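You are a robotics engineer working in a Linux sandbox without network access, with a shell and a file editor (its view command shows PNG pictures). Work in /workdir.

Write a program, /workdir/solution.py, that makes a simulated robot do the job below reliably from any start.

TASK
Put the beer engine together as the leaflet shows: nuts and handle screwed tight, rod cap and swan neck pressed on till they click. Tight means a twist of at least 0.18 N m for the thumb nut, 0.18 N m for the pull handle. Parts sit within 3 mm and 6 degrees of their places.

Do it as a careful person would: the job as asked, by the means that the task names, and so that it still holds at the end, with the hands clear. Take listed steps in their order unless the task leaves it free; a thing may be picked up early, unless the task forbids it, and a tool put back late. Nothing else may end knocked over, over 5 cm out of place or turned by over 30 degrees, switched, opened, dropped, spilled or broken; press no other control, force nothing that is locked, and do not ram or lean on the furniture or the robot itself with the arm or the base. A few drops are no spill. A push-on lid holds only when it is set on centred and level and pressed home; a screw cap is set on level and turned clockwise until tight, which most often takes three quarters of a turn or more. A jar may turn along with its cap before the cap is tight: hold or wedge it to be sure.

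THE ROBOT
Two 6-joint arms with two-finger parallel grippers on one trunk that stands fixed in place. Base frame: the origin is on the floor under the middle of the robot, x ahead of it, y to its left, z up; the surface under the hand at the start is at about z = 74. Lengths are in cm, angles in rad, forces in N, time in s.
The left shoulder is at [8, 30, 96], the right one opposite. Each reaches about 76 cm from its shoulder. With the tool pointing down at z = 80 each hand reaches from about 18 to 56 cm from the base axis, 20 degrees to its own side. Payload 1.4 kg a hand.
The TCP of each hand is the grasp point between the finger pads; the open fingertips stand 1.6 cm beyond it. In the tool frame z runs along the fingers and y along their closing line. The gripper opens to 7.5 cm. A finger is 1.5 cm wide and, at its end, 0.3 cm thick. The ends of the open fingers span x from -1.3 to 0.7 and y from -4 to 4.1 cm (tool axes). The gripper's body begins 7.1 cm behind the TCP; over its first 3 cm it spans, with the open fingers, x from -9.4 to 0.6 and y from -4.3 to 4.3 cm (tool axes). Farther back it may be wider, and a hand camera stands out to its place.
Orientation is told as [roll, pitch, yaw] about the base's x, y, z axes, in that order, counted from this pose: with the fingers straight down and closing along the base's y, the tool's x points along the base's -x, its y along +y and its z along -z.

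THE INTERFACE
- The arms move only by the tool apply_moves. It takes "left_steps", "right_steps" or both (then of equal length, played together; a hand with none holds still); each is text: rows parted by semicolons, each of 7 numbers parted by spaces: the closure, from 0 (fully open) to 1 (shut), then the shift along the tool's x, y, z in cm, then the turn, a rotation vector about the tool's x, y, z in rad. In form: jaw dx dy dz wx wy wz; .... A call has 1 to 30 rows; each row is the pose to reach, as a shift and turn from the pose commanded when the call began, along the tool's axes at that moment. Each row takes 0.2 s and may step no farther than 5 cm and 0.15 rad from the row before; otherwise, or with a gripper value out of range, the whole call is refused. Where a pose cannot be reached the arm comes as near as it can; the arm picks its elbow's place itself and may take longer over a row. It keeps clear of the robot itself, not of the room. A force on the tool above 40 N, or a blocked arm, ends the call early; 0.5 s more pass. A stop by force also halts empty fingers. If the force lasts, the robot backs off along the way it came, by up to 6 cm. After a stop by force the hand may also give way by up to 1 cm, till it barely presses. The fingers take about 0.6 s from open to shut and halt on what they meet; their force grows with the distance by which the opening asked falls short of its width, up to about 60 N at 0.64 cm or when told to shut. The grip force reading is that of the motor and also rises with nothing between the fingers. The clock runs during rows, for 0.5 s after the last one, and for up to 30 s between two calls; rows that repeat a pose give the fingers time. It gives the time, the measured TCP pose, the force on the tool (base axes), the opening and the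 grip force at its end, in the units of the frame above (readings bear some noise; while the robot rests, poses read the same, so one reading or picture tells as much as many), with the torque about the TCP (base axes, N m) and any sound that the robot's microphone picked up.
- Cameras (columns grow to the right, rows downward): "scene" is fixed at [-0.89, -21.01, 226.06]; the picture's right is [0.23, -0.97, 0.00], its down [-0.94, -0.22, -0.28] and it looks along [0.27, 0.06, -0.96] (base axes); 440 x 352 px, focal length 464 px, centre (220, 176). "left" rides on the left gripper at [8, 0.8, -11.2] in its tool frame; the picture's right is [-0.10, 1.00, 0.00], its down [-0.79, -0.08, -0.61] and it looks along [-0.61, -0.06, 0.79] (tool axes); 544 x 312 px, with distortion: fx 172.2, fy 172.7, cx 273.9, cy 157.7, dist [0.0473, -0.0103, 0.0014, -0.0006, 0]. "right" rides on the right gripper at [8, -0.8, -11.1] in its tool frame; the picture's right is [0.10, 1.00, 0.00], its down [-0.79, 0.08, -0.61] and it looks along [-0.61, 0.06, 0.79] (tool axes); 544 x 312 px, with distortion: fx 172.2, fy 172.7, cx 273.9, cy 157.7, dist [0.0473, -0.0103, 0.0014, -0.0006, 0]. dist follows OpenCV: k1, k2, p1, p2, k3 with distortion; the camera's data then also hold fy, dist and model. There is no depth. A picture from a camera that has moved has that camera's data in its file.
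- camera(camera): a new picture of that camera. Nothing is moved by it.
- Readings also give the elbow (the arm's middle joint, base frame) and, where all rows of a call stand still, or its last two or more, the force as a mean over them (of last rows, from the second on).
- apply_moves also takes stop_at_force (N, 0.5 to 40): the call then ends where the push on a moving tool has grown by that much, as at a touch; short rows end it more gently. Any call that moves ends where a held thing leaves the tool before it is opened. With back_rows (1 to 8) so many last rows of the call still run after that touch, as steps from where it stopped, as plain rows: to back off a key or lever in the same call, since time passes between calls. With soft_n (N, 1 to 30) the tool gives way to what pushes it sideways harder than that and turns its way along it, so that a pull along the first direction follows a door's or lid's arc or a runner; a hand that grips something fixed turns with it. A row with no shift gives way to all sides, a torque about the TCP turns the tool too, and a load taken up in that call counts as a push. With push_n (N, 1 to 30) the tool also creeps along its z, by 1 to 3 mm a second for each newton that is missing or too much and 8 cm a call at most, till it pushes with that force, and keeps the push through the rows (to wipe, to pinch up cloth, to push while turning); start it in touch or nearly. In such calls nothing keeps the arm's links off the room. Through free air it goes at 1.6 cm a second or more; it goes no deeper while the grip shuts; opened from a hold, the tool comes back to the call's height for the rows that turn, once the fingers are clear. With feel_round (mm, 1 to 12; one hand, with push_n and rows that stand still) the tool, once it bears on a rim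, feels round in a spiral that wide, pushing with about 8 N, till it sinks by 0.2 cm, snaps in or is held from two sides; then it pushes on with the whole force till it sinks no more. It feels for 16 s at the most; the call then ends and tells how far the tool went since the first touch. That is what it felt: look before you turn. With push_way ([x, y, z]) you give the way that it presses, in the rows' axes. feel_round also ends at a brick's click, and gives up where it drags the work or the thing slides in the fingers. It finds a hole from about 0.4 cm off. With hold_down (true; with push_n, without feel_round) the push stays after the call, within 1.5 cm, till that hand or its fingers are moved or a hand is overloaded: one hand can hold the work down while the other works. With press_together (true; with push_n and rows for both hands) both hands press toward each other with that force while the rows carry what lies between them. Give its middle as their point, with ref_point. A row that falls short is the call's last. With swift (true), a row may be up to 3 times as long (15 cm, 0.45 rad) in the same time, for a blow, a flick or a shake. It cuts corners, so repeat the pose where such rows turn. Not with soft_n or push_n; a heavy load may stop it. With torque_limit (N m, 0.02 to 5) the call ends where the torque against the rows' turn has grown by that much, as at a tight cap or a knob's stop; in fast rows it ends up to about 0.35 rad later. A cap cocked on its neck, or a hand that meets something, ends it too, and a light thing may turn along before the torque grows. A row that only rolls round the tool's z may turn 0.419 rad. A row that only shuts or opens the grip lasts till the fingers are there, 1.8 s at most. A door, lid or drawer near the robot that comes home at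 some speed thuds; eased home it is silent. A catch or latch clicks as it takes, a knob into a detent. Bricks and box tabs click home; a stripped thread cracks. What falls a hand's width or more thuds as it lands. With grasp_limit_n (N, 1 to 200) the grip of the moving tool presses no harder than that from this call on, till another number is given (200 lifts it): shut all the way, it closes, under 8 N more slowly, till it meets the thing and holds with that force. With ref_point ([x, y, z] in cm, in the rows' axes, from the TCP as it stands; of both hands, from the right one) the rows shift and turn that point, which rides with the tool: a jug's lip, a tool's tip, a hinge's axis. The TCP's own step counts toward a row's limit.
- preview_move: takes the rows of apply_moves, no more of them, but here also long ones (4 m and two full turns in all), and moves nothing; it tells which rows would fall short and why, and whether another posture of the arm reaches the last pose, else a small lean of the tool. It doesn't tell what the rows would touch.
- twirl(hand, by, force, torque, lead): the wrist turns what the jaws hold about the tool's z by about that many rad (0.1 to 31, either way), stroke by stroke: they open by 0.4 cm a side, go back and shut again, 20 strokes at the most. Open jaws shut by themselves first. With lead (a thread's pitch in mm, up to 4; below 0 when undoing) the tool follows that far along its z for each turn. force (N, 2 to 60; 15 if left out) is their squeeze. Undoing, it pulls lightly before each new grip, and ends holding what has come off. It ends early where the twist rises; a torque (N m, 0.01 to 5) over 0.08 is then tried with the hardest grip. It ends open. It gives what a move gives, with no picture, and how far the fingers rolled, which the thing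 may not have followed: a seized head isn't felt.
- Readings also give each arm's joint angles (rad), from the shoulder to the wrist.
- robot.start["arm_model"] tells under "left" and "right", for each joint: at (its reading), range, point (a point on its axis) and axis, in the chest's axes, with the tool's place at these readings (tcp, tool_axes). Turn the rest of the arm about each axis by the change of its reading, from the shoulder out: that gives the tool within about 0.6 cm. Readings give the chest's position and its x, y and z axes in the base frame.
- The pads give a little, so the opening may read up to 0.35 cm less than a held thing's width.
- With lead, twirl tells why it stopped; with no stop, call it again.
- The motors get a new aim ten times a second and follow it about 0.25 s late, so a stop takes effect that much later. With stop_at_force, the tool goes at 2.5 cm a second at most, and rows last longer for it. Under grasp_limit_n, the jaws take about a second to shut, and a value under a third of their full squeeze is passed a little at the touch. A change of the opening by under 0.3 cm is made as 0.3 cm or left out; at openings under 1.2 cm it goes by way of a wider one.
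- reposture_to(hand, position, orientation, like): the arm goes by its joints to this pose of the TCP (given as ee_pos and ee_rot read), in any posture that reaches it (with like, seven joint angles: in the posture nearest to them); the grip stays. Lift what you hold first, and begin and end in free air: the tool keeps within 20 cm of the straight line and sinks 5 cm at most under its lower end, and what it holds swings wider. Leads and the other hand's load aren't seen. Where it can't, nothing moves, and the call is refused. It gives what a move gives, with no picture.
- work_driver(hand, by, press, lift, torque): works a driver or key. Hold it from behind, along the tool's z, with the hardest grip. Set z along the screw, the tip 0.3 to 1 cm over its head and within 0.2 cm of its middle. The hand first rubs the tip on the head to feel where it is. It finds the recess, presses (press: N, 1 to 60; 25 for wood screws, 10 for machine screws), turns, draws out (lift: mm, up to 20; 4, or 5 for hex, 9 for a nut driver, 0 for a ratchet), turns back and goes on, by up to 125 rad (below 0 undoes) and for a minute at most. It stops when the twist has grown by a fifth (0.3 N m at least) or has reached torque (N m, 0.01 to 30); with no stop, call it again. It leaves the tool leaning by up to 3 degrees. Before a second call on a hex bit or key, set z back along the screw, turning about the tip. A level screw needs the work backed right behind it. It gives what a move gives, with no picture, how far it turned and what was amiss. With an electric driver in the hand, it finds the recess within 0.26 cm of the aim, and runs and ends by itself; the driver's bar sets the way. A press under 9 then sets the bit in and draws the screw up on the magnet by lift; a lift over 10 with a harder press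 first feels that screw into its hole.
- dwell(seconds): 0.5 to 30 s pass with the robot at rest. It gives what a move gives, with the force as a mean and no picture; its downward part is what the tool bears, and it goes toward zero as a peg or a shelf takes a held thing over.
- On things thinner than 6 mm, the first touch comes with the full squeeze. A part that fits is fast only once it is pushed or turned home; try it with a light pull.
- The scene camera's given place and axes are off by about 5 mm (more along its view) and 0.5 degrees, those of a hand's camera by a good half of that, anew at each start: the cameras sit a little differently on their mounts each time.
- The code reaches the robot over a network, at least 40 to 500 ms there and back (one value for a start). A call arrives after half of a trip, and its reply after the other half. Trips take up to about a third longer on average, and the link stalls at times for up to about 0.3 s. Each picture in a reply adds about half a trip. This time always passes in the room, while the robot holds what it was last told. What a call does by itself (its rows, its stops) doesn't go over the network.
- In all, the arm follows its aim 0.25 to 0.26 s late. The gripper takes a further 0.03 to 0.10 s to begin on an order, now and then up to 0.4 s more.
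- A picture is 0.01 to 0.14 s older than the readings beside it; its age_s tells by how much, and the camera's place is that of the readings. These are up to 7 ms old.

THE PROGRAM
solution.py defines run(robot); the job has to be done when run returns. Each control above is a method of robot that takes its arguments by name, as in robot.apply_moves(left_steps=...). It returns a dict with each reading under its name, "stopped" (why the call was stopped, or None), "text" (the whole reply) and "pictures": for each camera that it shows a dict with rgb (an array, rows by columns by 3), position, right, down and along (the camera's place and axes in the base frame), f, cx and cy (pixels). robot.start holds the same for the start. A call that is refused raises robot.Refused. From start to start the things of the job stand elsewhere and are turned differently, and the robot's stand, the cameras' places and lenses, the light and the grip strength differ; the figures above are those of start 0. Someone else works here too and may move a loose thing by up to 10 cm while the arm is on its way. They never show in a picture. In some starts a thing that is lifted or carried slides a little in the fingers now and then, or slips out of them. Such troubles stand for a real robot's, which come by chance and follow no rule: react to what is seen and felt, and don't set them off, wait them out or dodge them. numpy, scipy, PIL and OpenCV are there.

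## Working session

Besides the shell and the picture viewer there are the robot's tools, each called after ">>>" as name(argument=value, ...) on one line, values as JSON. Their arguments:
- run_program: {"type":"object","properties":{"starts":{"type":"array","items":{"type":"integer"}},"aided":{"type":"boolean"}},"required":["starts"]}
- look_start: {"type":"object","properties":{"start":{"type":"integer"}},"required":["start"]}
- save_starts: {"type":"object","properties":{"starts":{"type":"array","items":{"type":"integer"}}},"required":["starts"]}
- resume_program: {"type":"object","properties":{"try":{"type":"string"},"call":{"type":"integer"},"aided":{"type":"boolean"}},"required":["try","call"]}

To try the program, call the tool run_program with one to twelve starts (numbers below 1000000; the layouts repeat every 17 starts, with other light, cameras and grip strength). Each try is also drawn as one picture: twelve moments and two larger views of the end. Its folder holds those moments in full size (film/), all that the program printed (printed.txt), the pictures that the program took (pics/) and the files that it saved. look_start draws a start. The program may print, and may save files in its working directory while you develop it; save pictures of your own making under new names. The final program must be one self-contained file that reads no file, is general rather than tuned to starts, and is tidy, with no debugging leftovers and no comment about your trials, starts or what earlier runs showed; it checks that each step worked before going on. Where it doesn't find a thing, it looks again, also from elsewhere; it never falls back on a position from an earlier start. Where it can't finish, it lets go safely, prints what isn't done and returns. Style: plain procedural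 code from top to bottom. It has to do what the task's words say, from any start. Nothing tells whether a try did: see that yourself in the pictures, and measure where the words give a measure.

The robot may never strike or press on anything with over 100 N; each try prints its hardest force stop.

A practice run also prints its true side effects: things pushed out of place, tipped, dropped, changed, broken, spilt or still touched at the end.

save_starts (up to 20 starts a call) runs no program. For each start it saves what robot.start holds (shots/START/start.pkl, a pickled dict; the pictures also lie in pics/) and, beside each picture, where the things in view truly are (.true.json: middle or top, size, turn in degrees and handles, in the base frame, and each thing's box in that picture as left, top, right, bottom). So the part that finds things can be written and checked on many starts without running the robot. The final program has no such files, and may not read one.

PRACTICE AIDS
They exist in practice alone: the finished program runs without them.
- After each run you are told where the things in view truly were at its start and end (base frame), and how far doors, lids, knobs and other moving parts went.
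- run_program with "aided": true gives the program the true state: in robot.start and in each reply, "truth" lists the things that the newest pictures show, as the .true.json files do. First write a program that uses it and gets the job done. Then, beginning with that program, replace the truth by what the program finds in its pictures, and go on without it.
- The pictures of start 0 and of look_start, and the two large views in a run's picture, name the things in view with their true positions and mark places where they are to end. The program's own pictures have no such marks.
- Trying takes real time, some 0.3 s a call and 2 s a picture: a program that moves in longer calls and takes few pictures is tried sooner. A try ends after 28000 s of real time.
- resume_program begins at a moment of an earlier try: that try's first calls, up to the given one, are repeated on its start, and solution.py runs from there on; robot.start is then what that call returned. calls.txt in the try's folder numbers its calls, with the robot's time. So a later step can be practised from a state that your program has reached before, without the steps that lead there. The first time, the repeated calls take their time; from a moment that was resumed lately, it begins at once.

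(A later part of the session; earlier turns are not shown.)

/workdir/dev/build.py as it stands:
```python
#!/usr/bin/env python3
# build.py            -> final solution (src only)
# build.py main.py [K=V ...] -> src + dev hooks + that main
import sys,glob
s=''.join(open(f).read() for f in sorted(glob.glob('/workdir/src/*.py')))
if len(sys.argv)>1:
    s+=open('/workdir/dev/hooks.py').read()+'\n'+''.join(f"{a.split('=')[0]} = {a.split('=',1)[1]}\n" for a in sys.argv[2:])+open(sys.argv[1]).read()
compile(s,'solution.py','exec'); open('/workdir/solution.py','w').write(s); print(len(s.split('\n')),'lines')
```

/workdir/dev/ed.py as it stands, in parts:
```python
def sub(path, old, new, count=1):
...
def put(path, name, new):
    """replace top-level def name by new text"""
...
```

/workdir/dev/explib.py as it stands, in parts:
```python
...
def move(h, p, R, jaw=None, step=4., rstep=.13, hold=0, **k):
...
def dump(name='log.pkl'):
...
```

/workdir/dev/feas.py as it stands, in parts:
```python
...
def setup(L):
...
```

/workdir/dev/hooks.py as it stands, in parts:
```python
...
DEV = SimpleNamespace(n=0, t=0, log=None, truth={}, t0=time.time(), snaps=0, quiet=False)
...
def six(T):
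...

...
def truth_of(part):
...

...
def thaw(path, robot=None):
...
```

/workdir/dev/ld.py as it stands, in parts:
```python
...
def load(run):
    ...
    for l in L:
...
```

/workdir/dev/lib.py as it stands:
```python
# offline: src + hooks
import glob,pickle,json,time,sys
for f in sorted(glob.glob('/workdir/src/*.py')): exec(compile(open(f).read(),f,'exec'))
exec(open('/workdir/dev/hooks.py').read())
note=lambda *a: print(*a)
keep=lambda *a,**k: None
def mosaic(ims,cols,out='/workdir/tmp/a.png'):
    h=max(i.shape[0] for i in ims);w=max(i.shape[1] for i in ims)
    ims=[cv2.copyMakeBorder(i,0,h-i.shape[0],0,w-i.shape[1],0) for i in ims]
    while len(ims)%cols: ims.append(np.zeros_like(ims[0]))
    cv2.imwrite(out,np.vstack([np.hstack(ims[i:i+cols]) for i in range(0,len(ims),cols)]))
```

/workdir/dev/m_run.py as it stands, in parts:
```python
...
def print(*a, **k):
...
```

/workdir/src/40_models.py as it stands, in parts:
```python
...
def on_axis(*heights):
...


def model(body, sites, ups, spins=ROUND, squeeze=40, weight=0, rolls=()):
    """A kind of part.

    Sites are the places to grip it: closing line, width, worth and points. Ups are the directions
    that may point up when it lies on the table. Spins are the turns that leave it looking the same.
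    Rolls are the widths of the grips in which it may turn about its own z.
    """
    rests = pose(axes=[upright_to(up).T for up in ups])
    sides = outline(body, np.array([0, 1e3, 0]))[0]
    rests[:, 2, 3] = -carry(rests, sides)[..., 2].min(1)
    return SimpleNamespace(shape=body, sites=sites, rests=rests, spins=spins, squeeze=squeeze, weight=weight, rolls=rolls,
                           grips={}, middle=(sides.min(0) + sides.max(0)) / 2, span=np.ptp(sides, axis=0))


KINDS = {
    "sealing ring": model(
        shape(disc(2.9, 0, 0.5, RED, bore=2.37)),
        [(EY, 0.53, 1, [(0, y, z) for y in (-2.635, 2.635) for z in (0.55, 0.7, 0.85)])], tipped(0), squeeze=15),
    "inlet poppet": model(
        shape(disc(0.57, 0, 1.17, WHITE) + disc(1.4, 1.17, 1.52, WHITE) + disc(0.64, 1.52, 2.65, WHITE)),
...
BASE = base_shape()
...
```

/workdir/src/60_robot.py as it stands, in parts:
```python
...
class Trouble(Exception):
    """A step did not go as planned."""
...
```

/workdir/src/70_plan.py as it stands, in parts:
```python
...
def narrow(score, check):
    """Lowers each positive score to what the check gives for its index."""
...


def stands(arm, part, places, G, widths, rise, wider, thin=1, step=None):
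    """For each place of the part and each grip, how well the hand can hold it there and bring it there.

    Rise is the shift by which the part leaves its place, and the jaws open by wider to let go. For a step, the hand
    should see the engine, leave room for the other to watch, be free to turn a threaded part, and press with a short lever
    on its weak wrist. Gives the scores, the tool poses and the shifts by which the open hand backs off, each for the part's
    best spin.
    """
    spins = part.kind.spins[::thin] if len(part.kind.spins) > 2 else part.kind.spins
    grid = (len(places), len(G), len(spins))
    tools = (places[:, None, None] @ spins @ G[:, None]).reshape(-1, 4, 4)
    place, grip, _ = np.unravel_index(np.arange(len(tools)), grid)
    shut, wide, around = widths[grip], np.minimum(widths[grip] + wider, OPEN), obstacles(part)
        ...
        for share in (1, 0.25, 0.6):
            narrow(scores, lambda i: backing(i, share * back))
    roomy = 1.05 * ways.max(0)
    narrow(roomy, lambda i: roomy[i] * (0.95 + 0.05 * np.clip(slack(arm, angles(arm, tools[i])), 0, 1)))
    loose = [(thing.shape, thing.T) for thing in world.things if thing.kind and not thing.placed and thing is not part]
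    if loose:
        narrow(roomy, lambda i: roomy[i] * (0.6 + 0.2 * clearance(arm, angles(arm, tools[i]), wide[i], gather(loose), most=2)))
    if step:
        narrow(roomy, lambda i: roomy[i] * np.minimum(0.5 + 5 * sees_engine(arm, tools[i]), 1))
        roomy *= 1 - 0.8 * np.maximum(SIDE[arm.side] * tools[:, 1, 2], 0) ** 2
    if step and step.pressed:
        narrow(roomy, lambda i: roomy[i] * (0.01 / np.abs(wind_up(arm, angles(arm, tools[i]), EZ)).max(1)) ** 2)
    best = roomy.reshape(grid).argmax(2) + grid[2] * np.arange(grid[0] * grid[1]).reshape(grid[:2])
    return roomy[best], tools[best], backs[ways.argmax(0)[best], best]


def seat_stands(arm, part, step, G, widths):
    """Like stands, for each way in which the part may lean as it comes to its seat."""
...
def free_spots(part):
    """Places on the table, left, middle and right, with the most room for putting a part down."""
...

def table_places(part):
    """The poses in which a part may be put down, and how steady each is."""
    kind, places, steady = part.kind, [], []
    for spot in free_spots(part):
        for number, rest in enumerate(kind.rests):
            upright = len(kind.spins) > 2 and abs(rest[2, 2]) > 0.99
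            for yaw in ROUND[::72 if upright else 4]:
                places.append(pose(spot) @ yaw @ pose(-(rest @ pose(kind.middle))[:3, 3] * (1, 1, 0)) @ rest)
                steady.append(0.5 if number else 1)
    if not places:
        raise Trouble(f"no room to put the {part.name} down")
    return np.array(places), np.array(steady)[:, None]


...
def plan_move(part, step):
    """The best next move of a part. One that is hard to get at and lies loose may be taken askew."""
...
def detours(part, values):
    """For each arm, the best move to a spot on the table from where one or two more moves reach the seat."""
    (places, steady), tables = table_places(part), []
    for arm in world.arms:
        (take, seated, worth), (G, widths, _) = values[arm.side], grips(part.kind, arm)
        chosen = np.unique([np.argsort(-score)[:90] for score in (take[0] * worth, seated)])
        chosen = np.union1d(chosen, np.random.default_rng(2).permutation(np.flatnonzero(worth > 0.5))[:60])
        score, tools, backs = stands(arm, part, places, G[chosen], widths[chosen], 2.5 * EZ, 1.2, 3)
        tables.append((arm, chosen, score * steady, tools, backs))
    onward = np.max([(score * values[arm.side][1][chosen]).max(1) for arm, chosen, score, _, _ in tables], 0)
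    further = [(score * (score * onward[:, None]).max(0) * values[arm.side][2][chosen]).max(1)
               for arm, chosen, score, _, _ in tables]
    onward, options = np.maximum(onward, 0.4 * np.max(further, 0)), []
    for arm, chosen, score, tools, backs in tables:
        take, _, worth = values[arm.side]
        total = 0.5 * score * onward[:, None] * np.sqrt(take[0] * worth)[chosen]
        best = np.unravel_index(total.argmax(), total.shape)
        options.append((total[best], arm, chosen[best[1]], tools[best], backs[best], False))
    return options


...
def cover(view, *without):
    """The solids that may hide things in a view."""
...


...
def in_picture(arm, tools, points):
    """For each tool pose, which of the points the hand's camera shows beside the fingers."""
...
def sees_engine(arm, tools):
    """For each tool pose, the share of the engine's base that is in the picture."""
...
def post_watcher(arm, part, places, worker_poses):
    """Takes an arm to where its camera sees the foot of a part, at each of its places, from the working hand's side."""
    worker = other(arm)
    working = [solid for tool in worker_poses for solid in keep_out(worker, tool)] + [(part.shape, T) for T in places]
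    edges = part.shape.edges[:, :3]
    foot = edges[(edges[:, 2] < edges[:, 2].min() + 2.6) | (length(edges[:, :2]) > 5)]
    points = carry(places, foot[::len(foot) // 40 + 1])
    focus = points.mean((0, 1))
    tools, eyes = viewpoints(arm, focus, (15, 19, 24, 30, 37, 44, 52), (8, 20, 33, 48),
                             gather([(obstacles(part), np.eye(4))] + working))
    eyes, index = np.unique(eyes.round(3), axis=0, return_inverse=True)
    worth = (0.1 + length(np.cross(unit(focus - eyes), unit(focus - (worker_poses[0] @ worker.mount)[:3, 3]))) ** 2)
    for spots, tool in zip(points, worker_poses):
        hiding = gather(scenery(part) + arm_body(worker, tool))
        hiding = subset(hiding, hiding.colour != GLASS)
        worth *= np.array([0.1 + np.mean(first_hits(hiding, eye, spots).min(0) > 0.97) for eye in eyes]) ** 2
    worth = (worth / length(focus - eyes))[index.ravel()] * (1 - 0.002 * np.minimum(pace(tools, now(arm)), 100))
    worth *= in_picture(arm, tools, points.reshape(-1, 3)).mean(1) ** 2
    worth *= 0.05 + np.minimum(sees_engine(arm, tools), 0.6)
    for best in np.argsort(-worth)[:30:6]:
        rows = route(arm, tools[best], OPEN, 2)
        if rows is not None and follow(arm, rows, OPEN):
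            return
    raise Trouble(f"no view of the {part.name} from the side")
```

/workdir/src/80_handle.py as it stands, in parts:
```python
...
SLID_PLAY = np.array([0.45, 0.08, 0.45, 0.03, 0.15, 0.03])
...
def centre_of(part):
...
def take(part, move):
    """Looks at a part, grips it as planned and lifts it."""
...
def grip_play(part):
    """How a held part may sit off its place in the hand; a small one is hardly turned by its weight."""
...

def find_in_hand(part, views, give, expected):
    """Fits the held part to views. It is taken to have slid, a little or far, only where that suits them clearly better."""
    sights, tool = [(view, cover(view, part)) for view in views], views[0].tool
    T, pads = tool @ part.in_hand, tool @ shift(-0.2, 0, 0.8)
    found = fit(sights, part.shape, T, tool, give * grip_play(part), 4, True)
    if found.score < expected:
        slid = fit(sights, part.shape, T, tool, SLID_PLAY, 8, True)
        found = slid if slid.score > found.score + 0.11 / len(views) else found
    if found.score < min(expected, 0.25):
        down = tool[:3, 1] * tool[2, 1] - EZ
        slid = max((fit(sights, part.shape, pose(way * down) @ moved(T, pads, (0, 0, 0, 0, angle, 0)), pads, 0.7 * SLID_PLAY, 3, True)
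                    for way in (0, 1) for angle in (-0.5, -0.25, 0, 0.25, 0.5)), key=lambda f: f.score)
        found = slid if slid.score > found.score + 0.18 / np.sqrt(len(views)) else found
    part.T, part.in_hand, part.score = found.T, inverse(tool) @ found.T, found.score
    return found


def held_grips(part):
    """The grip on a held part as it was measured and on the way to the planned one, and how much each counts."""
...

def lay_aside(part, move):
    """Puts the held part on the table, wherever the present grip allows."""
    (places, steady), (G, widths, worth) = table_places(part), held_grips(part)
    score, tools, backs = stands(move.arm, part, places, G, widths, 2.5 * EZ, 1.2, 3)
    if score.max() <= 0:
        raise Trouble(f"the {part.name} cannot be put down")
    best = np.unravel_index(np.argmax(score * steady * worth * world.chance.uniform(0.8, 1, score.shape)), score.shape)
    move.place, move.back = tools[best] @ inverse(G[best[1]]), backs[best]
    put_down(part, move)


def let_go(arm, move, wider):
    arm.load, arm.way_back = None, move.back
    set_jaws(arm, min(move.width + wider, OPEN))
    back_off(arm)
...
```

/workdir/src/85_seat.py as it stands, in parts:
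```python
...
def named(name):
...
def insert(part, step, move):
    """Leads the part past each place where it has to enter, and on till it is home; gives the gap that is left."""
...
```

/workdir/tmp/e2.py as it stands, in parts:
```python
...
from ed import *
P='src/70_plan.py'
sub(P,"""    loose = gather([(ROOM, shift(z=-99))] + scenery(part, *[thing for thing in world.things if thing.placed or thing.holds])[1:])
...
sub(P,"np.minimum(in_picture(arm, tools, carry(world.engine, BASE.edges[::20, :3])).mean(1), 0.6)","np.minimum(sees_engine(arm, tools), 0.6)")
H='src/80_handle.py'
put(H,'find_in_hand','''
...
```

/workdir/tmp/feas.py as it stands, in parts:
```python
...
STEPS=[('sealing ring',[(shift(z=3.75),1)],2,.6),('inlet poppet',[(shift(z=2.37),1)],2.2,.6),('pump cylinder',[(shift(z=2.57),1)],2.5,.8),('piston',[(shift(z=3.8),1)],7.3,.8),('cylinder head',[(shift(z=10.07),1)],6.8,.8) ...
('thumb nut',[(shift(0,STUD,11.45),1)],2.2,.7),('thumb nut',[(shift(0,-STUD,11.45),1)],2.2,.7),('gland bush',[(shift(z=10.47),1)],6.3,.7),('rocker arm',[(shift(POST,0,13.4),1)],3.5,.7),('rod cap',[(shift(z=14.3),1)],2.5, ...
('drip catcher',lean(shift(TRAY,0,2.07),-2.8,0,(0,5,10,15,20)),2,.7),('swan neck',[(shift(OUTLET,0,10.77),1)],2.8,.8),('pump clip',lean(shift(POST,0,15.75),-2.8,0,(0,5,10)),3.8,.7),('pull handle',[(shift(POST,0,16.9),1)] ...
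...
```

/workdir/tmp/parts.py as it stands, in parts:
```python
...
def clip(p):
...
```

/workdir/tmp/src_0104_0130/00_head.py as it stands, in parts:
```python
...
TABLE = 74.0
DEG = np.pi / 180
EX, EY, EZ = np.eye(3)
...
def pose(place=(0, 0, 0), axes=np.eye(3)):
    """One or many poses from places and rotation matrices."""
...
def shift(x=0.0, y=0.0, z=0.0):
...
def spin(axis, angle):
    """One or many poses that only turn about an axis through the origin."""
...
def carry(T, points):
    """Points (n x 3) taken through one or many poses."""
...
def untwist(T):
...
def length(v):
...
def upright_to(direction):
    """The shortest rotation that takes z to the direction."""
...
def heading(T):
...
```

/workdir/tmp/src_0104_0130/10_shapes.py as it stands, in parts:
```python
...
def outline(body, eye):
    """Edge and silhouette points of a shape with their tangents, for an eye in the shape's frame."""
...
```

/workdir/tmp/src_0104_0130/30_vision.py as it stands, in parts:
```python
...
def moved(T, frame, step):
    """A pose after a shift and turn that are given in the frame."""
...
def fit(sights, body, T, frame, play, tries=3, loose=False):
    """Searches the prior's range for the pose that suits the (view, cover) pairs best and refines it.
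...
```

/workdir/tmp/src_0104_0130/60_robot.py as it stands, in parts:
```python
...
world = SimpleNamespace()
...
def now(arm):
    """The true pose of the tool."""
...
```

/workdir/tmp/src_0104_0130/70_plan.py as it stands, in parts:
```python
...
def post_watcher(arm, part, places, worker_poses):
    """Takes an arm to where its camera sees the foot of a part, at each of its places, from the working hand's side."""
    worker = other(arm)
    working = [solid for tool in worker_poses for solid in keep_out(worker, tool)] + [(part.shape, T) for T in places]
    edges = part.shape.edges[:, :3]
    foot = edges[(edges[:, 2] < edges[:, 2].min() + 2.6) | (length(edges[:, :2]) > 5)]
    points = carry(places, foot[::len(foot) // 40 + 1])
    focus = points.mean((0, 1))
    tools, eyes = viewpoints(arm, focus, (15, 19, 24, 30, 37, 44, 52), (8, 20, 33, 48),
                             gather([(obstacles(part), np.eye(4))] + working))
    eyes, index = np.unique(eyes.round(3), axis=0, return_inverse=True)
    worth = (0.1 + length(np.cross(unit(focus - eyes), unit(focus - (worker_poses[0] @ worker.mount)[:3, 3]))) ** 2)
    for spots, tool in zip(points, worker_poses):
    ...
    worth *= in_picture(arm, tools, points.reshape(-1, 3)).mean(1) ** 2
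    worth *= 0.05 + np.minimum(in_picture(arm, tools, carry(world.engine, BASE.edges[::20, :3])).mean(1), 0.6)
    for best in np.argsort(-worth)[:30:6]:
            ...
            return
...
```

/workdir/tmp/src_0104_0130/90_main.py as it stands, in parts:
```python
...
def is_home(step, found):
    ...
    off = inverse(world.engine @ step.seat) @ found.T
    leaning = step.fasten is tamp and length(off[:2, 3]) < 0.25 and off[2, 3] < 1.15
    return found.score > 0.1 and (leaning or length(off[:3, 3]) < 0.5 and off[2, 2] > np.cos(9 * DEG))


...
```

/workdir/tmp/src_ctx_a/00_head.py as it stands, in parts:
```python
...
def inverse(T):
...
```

```bash
cd /workdir && cat > tmp/t2.py <<'E'
import sys; sys.path.insert(0,'dev')
from lib import *
rows=[]
for run in sorted(glob.glob('runs/047_start*'))[int(sys.argv[1])::2]:
  for l in open(run+'/log.txt'):
    if 'INHAND' not in l: continue
    n=int(l[1:].split()[0]); f=glob.glob(f'{run}/ck/{n:04d}_v_measure*')[0]
    d=thaw(f); part,views=d['part'],d['views']; was=part.T; 
    ts=[t for t in DEV.last if t['name']==part.name]
    if not ts: continue
    t=min(ts,key=lambda t: length(t['centre']-centre_of(part)[:3,3]))
    sights, tool = [(view, cover(view, part)) for view in views], views[0].tool
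    T, pads = tool @ inverse(part.move.G), tool @ shift(-0.2, 0, 0.8)
    down = tool[:3, 1] * tool[2, 1] - EZ
    a=fit(sights, part.shape, T, tool, 1.4*grip_play(part), 4, True)
    b=fit(sights, part.shape, T, tool, SLID_PLAY, 8, True)
    play=np.hstack([np.diag(0.7*SLID_PLAY),grip_play(part)])
    c=max((fit(sights, part.shape, pose(way * down) @ moved(T, pads, (0, 0, 0, 0, angle, 0)), pads, play, 3, True) for way in (0, .7,1.4) for angle in (-0.4,-.2, 0, .2,0.4)), key=lambda f: f.score)
    E=lambda T: (carry(T,[part.kind.middle])[0]-t['centre'], np.degrees(np.arccos(np.clip(T[2,2],-1,1)))-t['tilt'])
    rows.append((run[14:],n,part.name,[x.score for x in (a,b,c)],[E(x.T) for x in (a,b,c)]+[E(was)]))
pickle.dump(rows,open(f'tmp/t2_{sys.argv[1]}.pkl','wb'))
E
(OMP_NUM_THREADS=1 python3 tmp/t2.py 0 & OMP_NUM_THREADS=1 python3 tmp/t2.py 1; wait); cat > tmp/t3.py <<'E'
import pickle,numpy as np
rows=sum((pickle.load(open(f'tmp/t2_{i}.pkl','rb')) for i in (0,1)),[])
g={s:np.median([r[4][3][0] for r in rows if r[0]==s],0) for s in {r[0] for r in rows}}
print(len(rows))
for r in sorted(rows,key=lambda r:r[3][0]-max(r[3][1:])):
    e=[np.linalg.norm(x[0]-g[r[0]]) for x in r[4]]
    if max(r[3][1:])>r[3][0]+.045 or e[0]>.4: print(r[0],r[1],r[2],'sc %.2f %.2f %.2f'%tuple(r[3]),'err %.1f %.1f %.1f was %.1f'%tuple(e),'tilt',[round(x[1]) for x in r[4]])
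E
python3 tmp/t3.py | sed 's/0\././g'
```

```text
178
33 263 piston sc .15 .53 .54 err .8 .2 .2 was .2 tilt [17, 0, 0, 0]
17 853 pivot pin sc .22 .43 .42 err .7 .3 .3 was .3 tilt [-9, 2, 0, 3]
26 1105 drip catcher sc .25 .42 .42 err .2 .0 .0 was .1 tilt [4, 1, 1, 0]
33 416 piston sc .22 .33 .38 err 1.4 .8 1.0 was 2.1 tilt [-15, -7, -7, -2]
33 945 rod cap sc .27 .40 .38 err .3 .2 .2 was .2 tilt [0, 2, 2, 2]
26 1407 drip catcher sc .37 .51 .50 err .2 .2 .2 was .2 tilt [0, -1, -1, -1]
33 146 pump cylinder sc .26 .34 .39 err .4 .2 .1 was .2 tilt [0, 0, 4, 1]
29 1039 swan neck sc .18 .27 .31 err 1.2 .8 .5 was .7 tilt [-18, -13, -10, -13]
29 1077 swan neck sc .16 .24 .28 err 1.6 .3 .5 was .6 tilt [-14, -6, -3, -14]
17 1074 drip catcher sc .38 .50 .49 err .6 .2 .2 was .2 tilt [0, 0, 0, 1]
24 525 thumb nut sc .27 .28 .39 err .1 .1 .2 was .1 tilt [0, 1, 13, 0]
26 331 thumb nut sc .25 .36 .36 err .1 .1 .1 was .1 tilt [0, 5, 5, 5]
31 410 thumb nut sc .33 .45 .44 err .3 .3 .3 was .4 tilt [-1, 4, 4, 4]
17 710 rod cap sc .32 .34 .43 err .1 .1 .1 was .1 tilt [0, 1, 10, 0]
29 812 rod cap sc .31 .41 .38 err .2 .2 .2 was .2 tilt [0, 2, 0, 2]
26 169 pump cylinder sc .36 .46 .46 err .1 .9 1.0 was .9 tilt [0, 1, 2, 1]
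24 645 thumb nut sc .30 .39 .39 err .2 .2 .2 was .2 tilt [0, 3, 3, 0]
32 1227 drip catcher sc .35 .40 .44 err .2 .1 .1 was .1 tilt [0, -1, -1, -1]
33 818 gland bush sc .31 .40 .39 err .3 .1 .1 was .1 tilt [-1, 0, 0, 0]
29 319 thumb nut sc .35 .43 .42 err .3 .1 .1 was .1 tilt [1, 1, 1, 1]
27 901 pivot pin sc .27 .34 .33 err .2 .2 .2 was .2 tilt [0, 1, 0, 1]
31 1603 rocker arm sc .55 .62 .63 err .1 .3 .4 was .3 tilt [2, 7, 10, 7]
27 472 thumb nut sc .36 .44 .43 err .1 .1 .1 was .2 tilt [0, 1, 1, 1]
24 1193 pivot pin sc .20 .23 .27 err .1 .1 .2 was .3 tilt [1, 2, 4, 3]
26 983 pivot pin sc .18 .23 .24 err .2 .1 .9 was .2 tilt [0, -1, 5, -1]
29 947 drip catcher sc .41 .48 .47 err .3 .2 .2 was .2 tilt [0, 1, 1, 1]
29 851 pivot pin sc .26 .32 .32 err .1 .2 .2 was .2 tilt [0, 5, 5, 5]
31 116 inlet poppet sc .34 .39 .41 err .2 .1 .1 was .2 tilt [-1, 0, 2, -1]
33 982 pivot pin sc .35 .40 .41 err .2 .2 .2 was .2 tilt [0, 1, 1, 1]
20 298 thumb nut sc .29 .31 .35 err .0 .2 .4 was .1 tilt [0, 8, 0, 0]
33 649 thumb nut sc .41 .47 .46 err .2 .2 .2 was .2 tilt [-3, 0, 0, -3]
27 951 drip catcher sc .46 .48 .51 err .2 .1 .4 was .2 tilt [0, 0, 1, 0]
19 118 inlet poppet sc .38 .43 .43 err .1 .1 .1 was .3 tilt [-1, 1, 1, 0]
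24 1006 gland bush sc .47 .53 .52 err .1 .1 .1 was .1 tilt [-2, -1, -1, -2]
20 971 swan neck sc .26 .29 .31 err .3 .4 .2 was .3 tilt [-1, 3, 10, -1]
17 361 thumb nut sc .43 .48 .48 err .1 .1 .1 was .1 tilt [0, 1, 1, 0]
29 81 sealing ring sc .44 .49 .49 err .2 .1 .1 was .2 tilt [1, 0, 0, 0]
26 1448 swan neck sc .29 .33 .33 err .3 .4 .4 was .3 tilt [-1, 3, 3, -1]
20 87 sealing ring sc .48 .53 .51 err .2 .2 .2 was .2 tilt [0, 1, 0, 0]
24 340 piston sc .59 .60 .61 err 24.0 24.0 24.0 was 24.0 tilt [2, 2, 1, 2]
20 1147 pull handle sc .60 .60 .61 err .5 .5 .5 was .5 tilt [0, 0, 0, 0]
```

```bash
cd /workdir && cat > tmp/e3.py <<'E'
import sys; sys.path.insert(0,'dev')
from ed import *
P='src/70_plan.py'
H='src/80_handle.py'
put(H,'find_in_hand','''
def find_in_hand(part, views, give, expected):
    """Fits the held part to views. It is taken to have slid only where that suits them clearly better."""
    sights, tool = [(view, cover(view, part)) for view in views], views[0].tool
    found = fit(sights, part.shape, tool @ part.in_hand, tool, give * grip_play(part), 4, True)
    for margin in (0.13, 0.04, 0.04) * int(found.score < expected):
        slid = fit(sights, part.shape, found.T, tool, np.hstack([np.diag(SLID_PLAY), grip_play(part)]), 8, True)
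        if slid.score < found.score + margin / len(views):
            break
        found = slid
    part.T, part.in_hand, part.score = found.T, inverse(tool) @ found.T, found.score
    return found
''')
put(P,'sees_engine','')
sub(P,"np.minimum(sees_engine(arm, tools), 0.6)","np.minimum(in_picture(arm, tools, carry(world.engine, BASE.edges[::20, :3])).mean(1), 0.6)")
sub(P,"""        narrow(roomy, lambda i: roomy[i] * np.minimum(0.5 + 5 * sees_engine(arm, tools[i]), 1))
""","""        narrow(roomy, lambda i: roomy[i] * in_picture(arm, tools[i], carry(places[0], on_axis(*range(12)))).mean(1))
""")
E
python3 tmp/e3.py; grep -n "def on_axis" -A3 src/*.py; grep -n "def tipped" -A4 src/*.py;  python3 dev/lg.py 47:29 1040 1200 | cut -c1-140 | grep -v "^[0-9]* m \|load" | head -20; cat dev/feas.py
```

```text
src/40_models.py:80:def on_axis(*heights):
src/40_models.py-81-    return [(0, 0, z) for z in heights]
src/40_models.py-82-
src/40_models.py-83-
src/40_models.py:75:def tipped(*angles):
src/40_models.py-76-    """The directions that point up in a round part that is tipped by these degrees."""
src/40_models.py-77-    return [np.array([np.sin(a * DEG), 0, np.cos(a * DEG)]) for a in angles]
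src/40_models.py-78-
src/40_models.py-79-
== 047_start29
1060 SEATED swan neck .11 [-4.53 .2 10.87] z[-.3 .1] yaw-.3
1070 PRINT swan neck: the swan neck does not click
1077 INHAND swan neck [1.44 .23 .88] [-2.5 12.9 -3.7]
1095 SEATED swan neck .12 [-4.16 -.96 10.88] z[-3.3 8.6] yaw6.3
1105 PRINT swan neck: the swan neck does not click
1106 PRINT swan neck: the swan neck cannot be put down
1106 PRINT swan neck: the swan neck cannot be put down
1106 PRINT swan neck: the swan neck cannot be put down
1106 PRINT swan neck: the swan neck cannot be put down
1106 PRINT swan neck: the swan neck cannot be put down
1106 PRINT swan neck: the swan neck cannot be put down
1106 PRINT swan neck: the swan neck cannot be put down
1106 PRINT STOP the swan neck could not be fitted
1106 PRINT clearing the hands: the swan neck cannot be put down
# feas.py layouts(comma|all) steps(comma|all)
exec(open('/workdir/dev/lib.py').read())
note=lambda *a: None
def setup(L):
    s=pickle.load(open(f'/workdir/shots/{L}/start.pkl','rb'))
    world.arms=[new_arm(side,s) for side in ('left','right')]
    world.engine=pose((*BOSS[L],74))@spin(EZ,-90*DEG)
    tr={}
    for c in ('scene','left','right'):
        d=json.load(open(f'/workdir/shots/{L}/pics/000_{c}.true.json')); d=d['things'] if isinstance(d,dict) else d
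        for t in d: tr[t['name'],tuple(t['centre'])]=t
    world.things=things_of(list(tr.values()))
def brief(m):
    T=inverse(world.engine)@m.place@m.G
    return f"{m.arm.side[0]}{m.score:.2f}t{np.degrees(np.arccos(np.clip(-T[2,2],-1,1))):.0f}"+(f"a{np.degrees(np.arctan2(-T[0,2],T[1,2])):.0f}w{m.width}" if VERB else '')
if __name__=='__main__':
  Ls=range(17) if sys.argv[1]=='all' else map(int,sys.argv[1].split(',')); Ks=range(15) if sys.argv[2]=='all' else list(map(int,sys.argv[2].split(','))); VERB=len(Ks)<6
  for L in Ls:
    setup(L); out=[]; t0=time.time()
    for k,step in enumerate(STEPS):
        part=[t for t in world.things if t.name==step.name and not t.placed][0]
        if k in Ks:
            txt=[]
            try:
                for n in range(4):
                    m=plan_move(part,step); txt.append(brief(m))
                    if m.final: break
                    part.T=m.place; part.lift=2.5*EZ
            except Trouble: txt.append('NONE')
            out.append(f'{k}:'+'>'.join(txt))
        part.placed=True; part.T=world.engine@step.seat
    print(L,' '.join(out),f'{time.time()-t0:.0f}s',flush=True)
  import resource; print('rss',resource.getrusage(0).ru_maxrss//1000)
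```

```bash
cd /workdir && cat > tmp/e4.py <<'E'
import sys; sys.path.insert(0,'dev')
from ed import *
P='src/70_plan.py'
H='src/80_handle.py'
sub(P,"""        narrow(roomy, lambda i: roomy[i] * in_picture(arm, tools[i], carry(places[0], on_axis(*range(12)))).mean(1))
""","""        _, down, depth = (inverse(tools @ arm.mount) @ places[0])[:, :3, 3].T
        roomy /= np.maximum(np.arctan2(-down, depth) / 0.7, 1) ** 2
""")
sub(P,"should see the engine,","should see the seat,")
M='src/40_models.py'
sub(M,"""    rests = pose(axes=[upright_to(up).T for up in ups])
    sides = outline(body, np.array([0, 1e3, 0]))[0]
    rests[:, 2, 3] = -carry(rests, sides)[..., 2].min(1)
    return SimpleNamespace(shape=body, sites=sites, rests=rests, spins=spins, squeeze=squeeze, weight=weight, rolls=rolls,
                           grips={}, middle""","""    sides = outline(body, 1e3 * EY)[0]
    return SimpleNamespace(shape=body, sites=sites, rests=resting(body, ups), spins=spins, squeeze=squeeze, weight=weight,
                           rolls=rolls, grips={}, middle""")
sub(M,"def model(",'''def resting(body, ups):
    """The poses in which a shape touches the ground with each of these directions pointing up."""
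    rests = pose(axes=[upright_to(up).T for up in ups])
    rests[:, 2, 3] = -carry(rests, outline(body, 1e3 * EY)[0])[..., 2].min(1)
    return rests


def model(''')
sub(P,'''def table_places(part):
    """The poses in which a part may be put down, and how steady each is."""''','''def table_places(part, rests):
    """The poses in which a part may be put down, and how steady each is."""''')
sub(P,"in enumerate(kind.rests):","in enumerate(rests):")
sub(P,"table_places(part), []","table_places(part, part.kind.rests), []")
put(H,'lay_aside','''
def lay_aside(part, move):
    """Puts the held part on the table, wherever the present grip allows: as it rests by itself, or as nearly so as can be."""
    G, widths, worth = held_grips(part)
    for scatter in (0, 0.2, 0.4, 0.6, 1, 2):
        ups = np.repeat(part.kind.rests[:, 2, :3], 3 if scatter else 1, 0)
        places, steady = table_places(part, resting(part.shape, ups + world.chance.normal(0, scatter, ups.shape)))
        score, tools, backs = stands(move.arm, part, places, G, widths, 2.5 * EZ, 1.2, 3)
        if score.max() > 0:
            best = np.unravel_index(np.argmax(score * steady * worth * world.chance.uniform(0.8, 1, score.shape)), score.shape)
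            move.place, move.back = tools[best] @ inverse(G[best[1]]), backs[best]
            return put_down(part, move)
    raise Trouble(f"the {part.name} cannot be put down")
''')
sub('src/90_main.py','''    leaning = step.fasten is tamp and length(off[:2, 3]) < 0.25 and off[2, 3] < 1.15
    return found.score > 0.1 and (leaning or length(off[:3, 3]) < 0.5 and off[2, 2] > np.cos(9 * DEG))''',
'''    leaning = step.fasten is tamp and length(off[:2, 3]) < 0.25 and off[2, 3] < 1.15
    askew = length(untwist(off @ KINDS[step.name].spins)[:, 3:]).min()
    return found.score > 0.1 and (leaning or length(off[:2, 3]) < 0.5 and abs(off[2, 3]) < 0.38 and askew < 9 * DEG)''')
E
python3 tmp/e4.py; cat > tmp/t1.py <<'E'
import sys; sys.path.insert(0,'dev')
from lib import *
snap=lambda *a,**k:None
d=thaw(sorted(glob.glob('runs/047_start29/ck/1106_trouble*'))[0]); part=d['part']
def put_down(part,move): print('place',six(move.place)); part.T=move.place
t=time.time(); lay_aside(part,part.move); print(time.time()-t)
# can a lying neck be brought to its seat?
for a in world.arms: a.load=None
for yaw in (0,90,180,270):
  for rest in part.kind.rests:
    part.T=pose((40,0,TABLE))@spin(EZ,yaw*DEG)@rest; part.failures=[]; part.lift=2.5*EZ
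    part.T=pose(free_spots(part)[0])@spin(EZ,yaw*DEG)@pose(-(rest @ pose(part.kind.middle))[:3, 3] * (1, 1, 0))@rest
    for n in range(3):
        try: m=plan_move(part,STEPS[12])
        except Trouble as e: print(e); break
        if m.final: break
        part.T=m.place
f=glob.glob('runs/047_start29/ck/1039_v_measure*')[0]; d=thaw(f); part,views=d['part'],d['views']; part.in_hand=inverse(part.move.G)
r=find_in_hand(part,views,1.4,1); print(round(r.score,2),six(part.in_hand@part.move.G),truth_of(part))
E
OMP_NUM_THREADS=1 python3 tmp/t1.py | grep -v ^load; (OMP_NUM_THREADS=1 python3 dev/feas.py 0,1,2,3,4,5,6,7 all & OMP_NUM_THREADS=1 python3 dev/feas.py 8,9,10,11,12,13,14,15,16 all; wait) | sed 's/0\././g'
```

```text
0 0:r.25t53 1:l.59t55 2:l1.04t65 3:r1.07t70 4:r.32t20>r1.05t50 5:r.47t35 6:r.84t45 7:l.54t55 8:r1.05t45 9:r.85t30 10:r.85t64 11:l.81t50 12:r.47t55 13:r.61t50 14:r.90t50 12s
8 0:r.02t50>l.15t42 1:l.74t50 2:l1.07t50 3:l1.06t50 4:r.60t50 5:l.28t50 6:l.83t45 7:l.62t40 8:r.53t10>r1.02t50 9:l.84t40 10:r.22t56 11:l.65t45 12:l.89t60 13:l.79t70 14:r.61t70 15s
9 0:r.06t67 1:l.59t55 2:l1.06t55 3:r1.05t70 4:r.31t20>r1.02t50 5:r.13t55 6:r.83t50 7:r.60t45 8:r.55t20>r1.05t45 9:r.58t50 10:r.84t79 11:l.44t56 12:l.76t80 13:r.27t70 14:r.67t65 10s
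1 0:l.11t51 1:l.74t50 2:l1.04t25 3:l1.08t50 4:l1.06t50 5:l.74t25 6:l.83t20 7:l.63t20 8:r.56t0>l1.05t45 9:l.88t25 10:r.29t71 11:l1.06t10 12:l.86t60 13:r.54t25>l1.04t65 14:r.67t65 16s
10 0:l.33t50 1:l.74t50 2:l1.07t65 3:l1.06t50 4:r.32t50>l1.05t50 5:l.28t50 6:r.83t45 7:l.04t50>l.61t70 8:r.40t60>l.99t55 9:l.84t50 10:r.85t71 11:l.90t50 12:l.89t60 13:r1.02t60 14:r.74t60 15s
2 0:l.33t51 1:l.75t50 2:l1.07t55 3:l1.06t55 4:l.96t25 5:l.46t35 6:l.85t45 7:l.67t20 8:r.53t40>l1.02t30 9:l.86t20 10:r.30t71 11:l1.05t40 12:l.82t55 13:r.53t10>r1.04t65 14:l.84t50 16s
3 0:l.30t50 1:l.67t55 2:l1.05t60 3:l1.06t55 4:r.32t20>l1.04t50 5:l.22t55 6:l.83t50 7:l.62t45 8:r.50t30>r.97t55 9:l.75t50 10:r.84t82 11:l.40t42 12:l.89t60 13:r.20t60 14:r.55t70 11s
11 0:r.25t53 1:l.05t40>r.49t65 2:l1.04t55 3:r1.08t65 4:r.95t40 5:r.48t35 6:r.84t45 7:r.63t35 8:r.56t25>r1.06t45 9:r.86t40 10:r.85t64 11:l.87t55 12:l.47t70 13:r.26t55>r.59t40 14:r.91t45 19s
4 0:l.33t50 1:l.74t55 2:l1.06t55 3:l1.06t45 4:l.96t45 5:l.26t50 6:l.83t45 7:l.62t40 8:r.51t40 9:l.84t50 10:r.85t75 11:l.80t40 12:l.89t60 13:r.21t45>r.91t70 14:r.72t60 10s
12 0:l.13t58 1:l.72t45 2:l1.07t70 3:l1.06t50 4:r1.03t50 5:l.28t50 6:r.83t45 7:l.62t35 8:r.94t35 9:l.85t40 10:r.29t71 11:l1.04t30 12:l.90t60 13:r1.04t65 14:r.81t55 9s
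5 0:l.09t60 1:l.60t55 2:l1.06t60 3:l1.05t55 4:r.68t45 5:r.18t55 6:r.83t50 7:r.61t45 8:r.55t50>r1.06t45 9:r.66t50 10:r.30t79 11:l.48t51 12:l.73t80 13:r.42t70 14:r.67t65 11s
13 0:l.30t55 1:l.75t50 2:l1.05t55 3:l1.07t55 4:l1.05t50 5:l.32t40 6:r.70t50 7:l.63t35 8:r.55t45 9:l.86t40 10:r.30t71 11:l.90t45 12:l.90t60 13:r.51t30 14:r.68t60 12s
6 0:l.27t50 1:l.74t55 2:l1.07t45 3:l1.05t45 4:r.32t20>l1.05t50 5:l.32t40 6:l.84t45 7:l.61t45 8:r1.02t50 9:l.85t40 10:r.29t75 11:l.84t25 12:l.90t60 13:r.38t30 14:r.66t65 13s
14 0:l.33t50 1:l.70t55 2:l1.06t45 3:l1.07t65 4:r.32t50>l1.05t50 5:l.25t50 6:l.84t45 7:l.62t40 8:r.52t10>l1.00t55 9:l.80t50 10:r.84t82 11:l.43t41 12:l.88t60 13:r.12t70>l.37t70 14:r.55t70 17s
7 0:r.13t57 1:l.75t50 2:r1.06t70 3:l1.06t55 4:l1.04t50 5:r.29t50 6:r.82t45 7:l.62t40 8:r1.04t45 9:r.86t50 10:r.29t71 11:l.95t50 12:l.88t65 13:r.89t60 14:r.82t50 14s
rss 341
15 0:r.23t56 1:l.18t60 2:l1.00t65 3:r1.07t65 4:r1.01t50 5:r.29t50 6:r.83t45 7:l.23t35>r.62t40 8:r.56t25>r1.06t45 9:r.85t50 10:r.84t71 11:l.32t52 12:r.44t60 13:r.20t60 14:r.73t60 11s
16 0:r.23t56 1:l.14t60 2:r1.06t70 3:r1.07t65 4:r.31t20>r1.04t50 5:r.29t50 6:r.83t45 7:r.62t45 8:r.55t0>r1.04t45 9:r.85t40 10:r.84t71 11:l.31t56 12:r.47t55 13:r.11t20>r.20t60 14:r.73t60 20s
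rss 398Traceback (most recent call last):
  File "/workdir/src/60_robot.py", line 63, in call
    reply = getattr(world.robot, name)(**arguments)
            ~~~~~~~^^^^^^^^^^^^^^^^^^^
AttributeError: 'NoneType' object has no attribute 'camera'

During handling of the above exception, another exception occurred:

Traceback (most recent call last):
  File "/workdir/tmp/t1.py", line 6, in <module>
    t=time.time(); lay_aside(part,part.move); print(time.time()-t)
                   ~~~~~~~~~^^^^^^^^^^^^^^^^
  File "/workdir/src/80_handle.py", line 178, in lay_aside
    return put_down(part, move)
  File "/workdir/src/80_handle.py", line 158, in put_down
    check_load(arm)
    ~~~~~~~~~~^^^^^
  File "/workdir/src/80_handle.py", line 89, in check_load
    find_in_hand(arm.load, [look(arm)], 1, 0.25)
                            ~~~~^^^^^
  File "/workdir/src/60_robot.py", line 169, in look
    view = prepare(picture or call("camera", camera=arm.side)["pictures"][arm.side])
                              ~~~~^^^^^^^^^^^^^^^^^^^^^^^^^^^
  File "<string>", line 42, in call
  File "/workdir/src/60_robot.py", line 64, in call
    except world.robot.Refused as refusal:
           ^^^^^^^^^^^^^^^^^^^
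AttributeError: 'NoneType' object has no attribute 'Refused'
```

```bash
cd /workdir && sed -i '1,2c exec(open("dev/lib.py").read())' tmp/t1.py && OMP_NUM_THREADS=1 python3 tmp/t1.py | grep -v ^load | cut -c1-100; grep -h "PLAN seal" runs/0[34]*_start{8,25}/log.txt | cut -c1-120; cat > tmp/t4.py <<'E'
exec(open('dev/feas.py').read().split("if __name__")[0])
setup(8); part=named('sealing ring'); print(part.T[:3,3], named('peg board').T[:3,3], np.degrees(heading(named('peg board').T)))
for arm in world.arms:
    G,w,worth=grips(part.kind,arm); t=stands(arm,part,part.T[None],G,w,part.lift,1.4)[0][0]; s=seat_stands(arm,part,STEPS[0],G,w)[0].max(0)
    tl=np.degrees(np.arccos(-G[:,2,2])).round()
    for a in np.unique(tl):
        k=tl==a
        if t[k].max()+s[k].max()>0: print(arm.side,a,round(t[k].max(),2),round(s[k].max(),2),round((t*s*worth)[k].max(),2),end='; ')
E
OMP_NUM_THREADS=1 python3 tmp/t4.py
```

```text
place [27.86 27.06 77.13] [  34.8 -126.9  122.8]
0.06302213668823242
no grip brings the swan neck to its place
PLAN swan neck left score 0.08 final True width 0.88 tilt 65 az -0 G [-0.   -1.08  6.4 ]
no grip brings the swan neck to its place
PLAN swan neck left score 0.00 final False width 0.88 tilt 0 az 30 G [ 0.   -1.15  6.1 ]
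PLAN swan neck right score 0.09 final True width 0.88 tilt 90 az -0 G [-0.   -1.15  5.9 ]
no grip brings the swan neck to its place
PLAN swan neck left score 0.09 final True width 0.88 tilt 65 az -0 G [-0.   -1.08  6.4 ]
no grip brings the swan neck to its place
PLAN swan neck left score 0.08 final True width 0.88 tilt 65 az -0 G [-0.   -1.08  6.4 ]
0.28 [0.77 0.01 0.32] [-1.9  8.2 -3.9] est-true [0.42 0.2  0.15] true tilt 22 yaw -70.0 (est -83) z 
[61 98s 110r] PLAN sealing ring right score 0.02 final False width 0.53 tilt 50 az 74 G [-0.95  2.63  1.51]
[78 121s 142r] PLAN sealing ring left score 0.16 final True width 0.53 tilt 43 az -64 G [-0.82  2.63  1.67]
[ 69.8  -13.8   76.75] [ 68.2 -20.1  74. ] -104.0
left 20.0 0.0 0.06 0.0; left 25.0 0.0 0.07 0.0; left 30.0 0.0 0.41 0.0; left 35.0 0.0 0.54 0.0; left 40.0 0.0 0.57 0.0; left 45.0 0.0 0.56 0.0; left 50.0 0.0 0.56 0.0; left 55.0 0.0 0.56 0.0; left 60.0 0.0 0.55 0.0; left 65.0 0.0 0.56 0.0; right 40.0 0.45 0.0 0.0; right 45.0 0.69 0.0 0.0; right 50.0 0.72 0.0 0.0; right 55.0 0.68 0.0 0.0; right 60.0 0.68 0.0 0.0; grep: runs/0[34]*_start25/log.txt: No such file or directory
```

```bash
cd /workdir && cat > tmp/e5.py <<'E'
import sys; sys.path.insert(0,'dev')
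from ed import *
P='src/70_plan.py'
sub(P,"""        chosen = np.unique([np.argsort(-score)[:90] for score in (take[0] * worth, seated)])
        chosen = np.union1d(chosen, np.random.default_rng(2).permutation(np.flatnonzero(worth > 0.5))[:60])
""","""        chosen = [np.argsort(-score)[:80] for score in (take[0] * worth, seated)]
        chosen += [np.random.default_rng(2).permutation(np.flatnonzero(fair))[:70] for fair in (worth > 0.5, seated > 0.1)]
        chosen = np.unique(np.concatenate(chosen))
""")
E
python3 tmp/e5.py; OMP_NUM_THREADS=1 python3 tmp/t1.py | grep -v ^load | cut -c1-70
ls runs/047_start33/ck/*before_3* runs/047_start26/ck/*before_7* runs/047_start27/ck/*before_7* runs/047_start28/ck/*before_10* runs/047_start21/ck/*before_3*; python3 dev/build.py dev/m_run.py "RESUME='047_@/ck/*before_3.pkl'" LAST=3
```

```text
place [27.86 27.06 77.13] [  34.8 -126.9  122.8]
0.06628799438476562
no grip brings the swan neck to its place
PLAN swan neck left score 0.08 final True width 0.88 tilt 65 az -0 G [
no grip brings the swan neck to its place
PLAN swan neck left score 0.00 final False width 0.88 tilt 0 az 30 G [
PLAN swan neck right score 0.09 final True width 0.88 tilt 90 az -0 G 
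no grip brings the swan neck to its place
PLAN swan neck left score 0.09 final True width 0.88 tilt 65 az -0 G [
no grip brings the swan neck to its place
PLAN swan neck left score 0.08 final True width 0.88 tilt 65 az -0 G [
0.28 [0.77 0.01 0.32] [-1.9  8.2 -3.9] est-true [0.42 0.2  0.15] true 
runs/047_start21/ck/0192_before_3.pkl
runs/047_start26/ck/0726_before_7.pkl
runs/047_start27/ck/0670_before_7.pkl
runs/047_start28/ck/0871_before_10.pkl
runs/047_start33/ck/0171_before_3.pkl
2669 lines
```

>>> resume_program(try="047_start33", call=171, aided=true)

```text
start 33: the program ran to its end; ended at 804 s after 292 calls; force stops 0; side effects: none; picture: runs/049_start33/film.png
truly, at the start (base frame, cm): inlet poppet middle [54.3, 43.8, 75.3], turned 41.0 degrees; sealing ring middle [60.3, -38.0, 77.0], turned -98.0 degrees; pump cylinder middle [37.7, 20.8, 77.7], turned 8.0 degrees; piston middle [49.4, -8.2, 80.0], turned -15.0 degrees; cylinder head middle [38.3, -24.5, 75.3], turned 70.0 degrees; gland bush middle [32.9, 11.7, 75.1], turned -1.0 degrees; rocker arm middle [32.9, -53.8, 76.6], turned 99.0 degrees; pivot pin middle [58.0, -45.7, 76.8], turned -98.0 degrees; drip catcher middle [37.8, -5.2, 75.0], turned 114.0 degrees; pump clip middle [41.7, -54.5, 78.2], turned 73.0 degrees; thumb nut middle [52.9, -27.4, 74.8], turned 152.0 degrees; thumb nut middle [33.1, -42.6, 74.8], turned -104.0 degrees; rod cap middle [48.3, -17.6, 74.9], turned -97.0 degrees; swan neck middle [55.3, 15.8, 82.6], turned -96.0 degrees; pull handle middle [60.2, -52.1, 85.5], turned -98.0 degrees; parts block middle [51.7, 19.3, 75.0], turned -96.0 degrees
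truly, at the end (base frame, cm): sealing ring middle [62.0, -12.6, 76.5], turned -177.0 degrees; pump cylinder middle [62.1, -12.5, 80.5], turned -86.0 degrees; piston middle [62.1, -12.5, 83.8], turned -12.0 degrees; cylinder head middle [38.3, -24.5, 75.3], turned 70.0 degrees; gland bush middle [32.9, 11.7, 75.1], turned -1.0 degrees; rocker arm middle [32.9, -53.8, 76.6], turned 99.0 degrees; pivot pin middle [58.0, -45.7, 76.8], turned -98.0 degrees; drip catcher middle [37.8, -5.2, 75.0], turned 114.0 degrees; pump clip middle [41.7, -54.5, 78.2], turned 73.0 degrees; thumb nut middle [52.9, -27.4, 74.8], turned 152.0 degrees; thumb nut middle [33.1, -42.6, 74.8], turned -104.0 degrees; rod cap middle [48.3, -17.6, 74.9], turned -97.0 degrees; swan neck middle [55.3, 15.8, 82.6], turned -96.0 degrees; pull handle middle [60.2, -52.1, 85.5], turned -98.0 degrees; parts block middle [51.7, 19.3, 75.0], turned -96.0 degrees
418 piston: the piston does not go home
461 done
```

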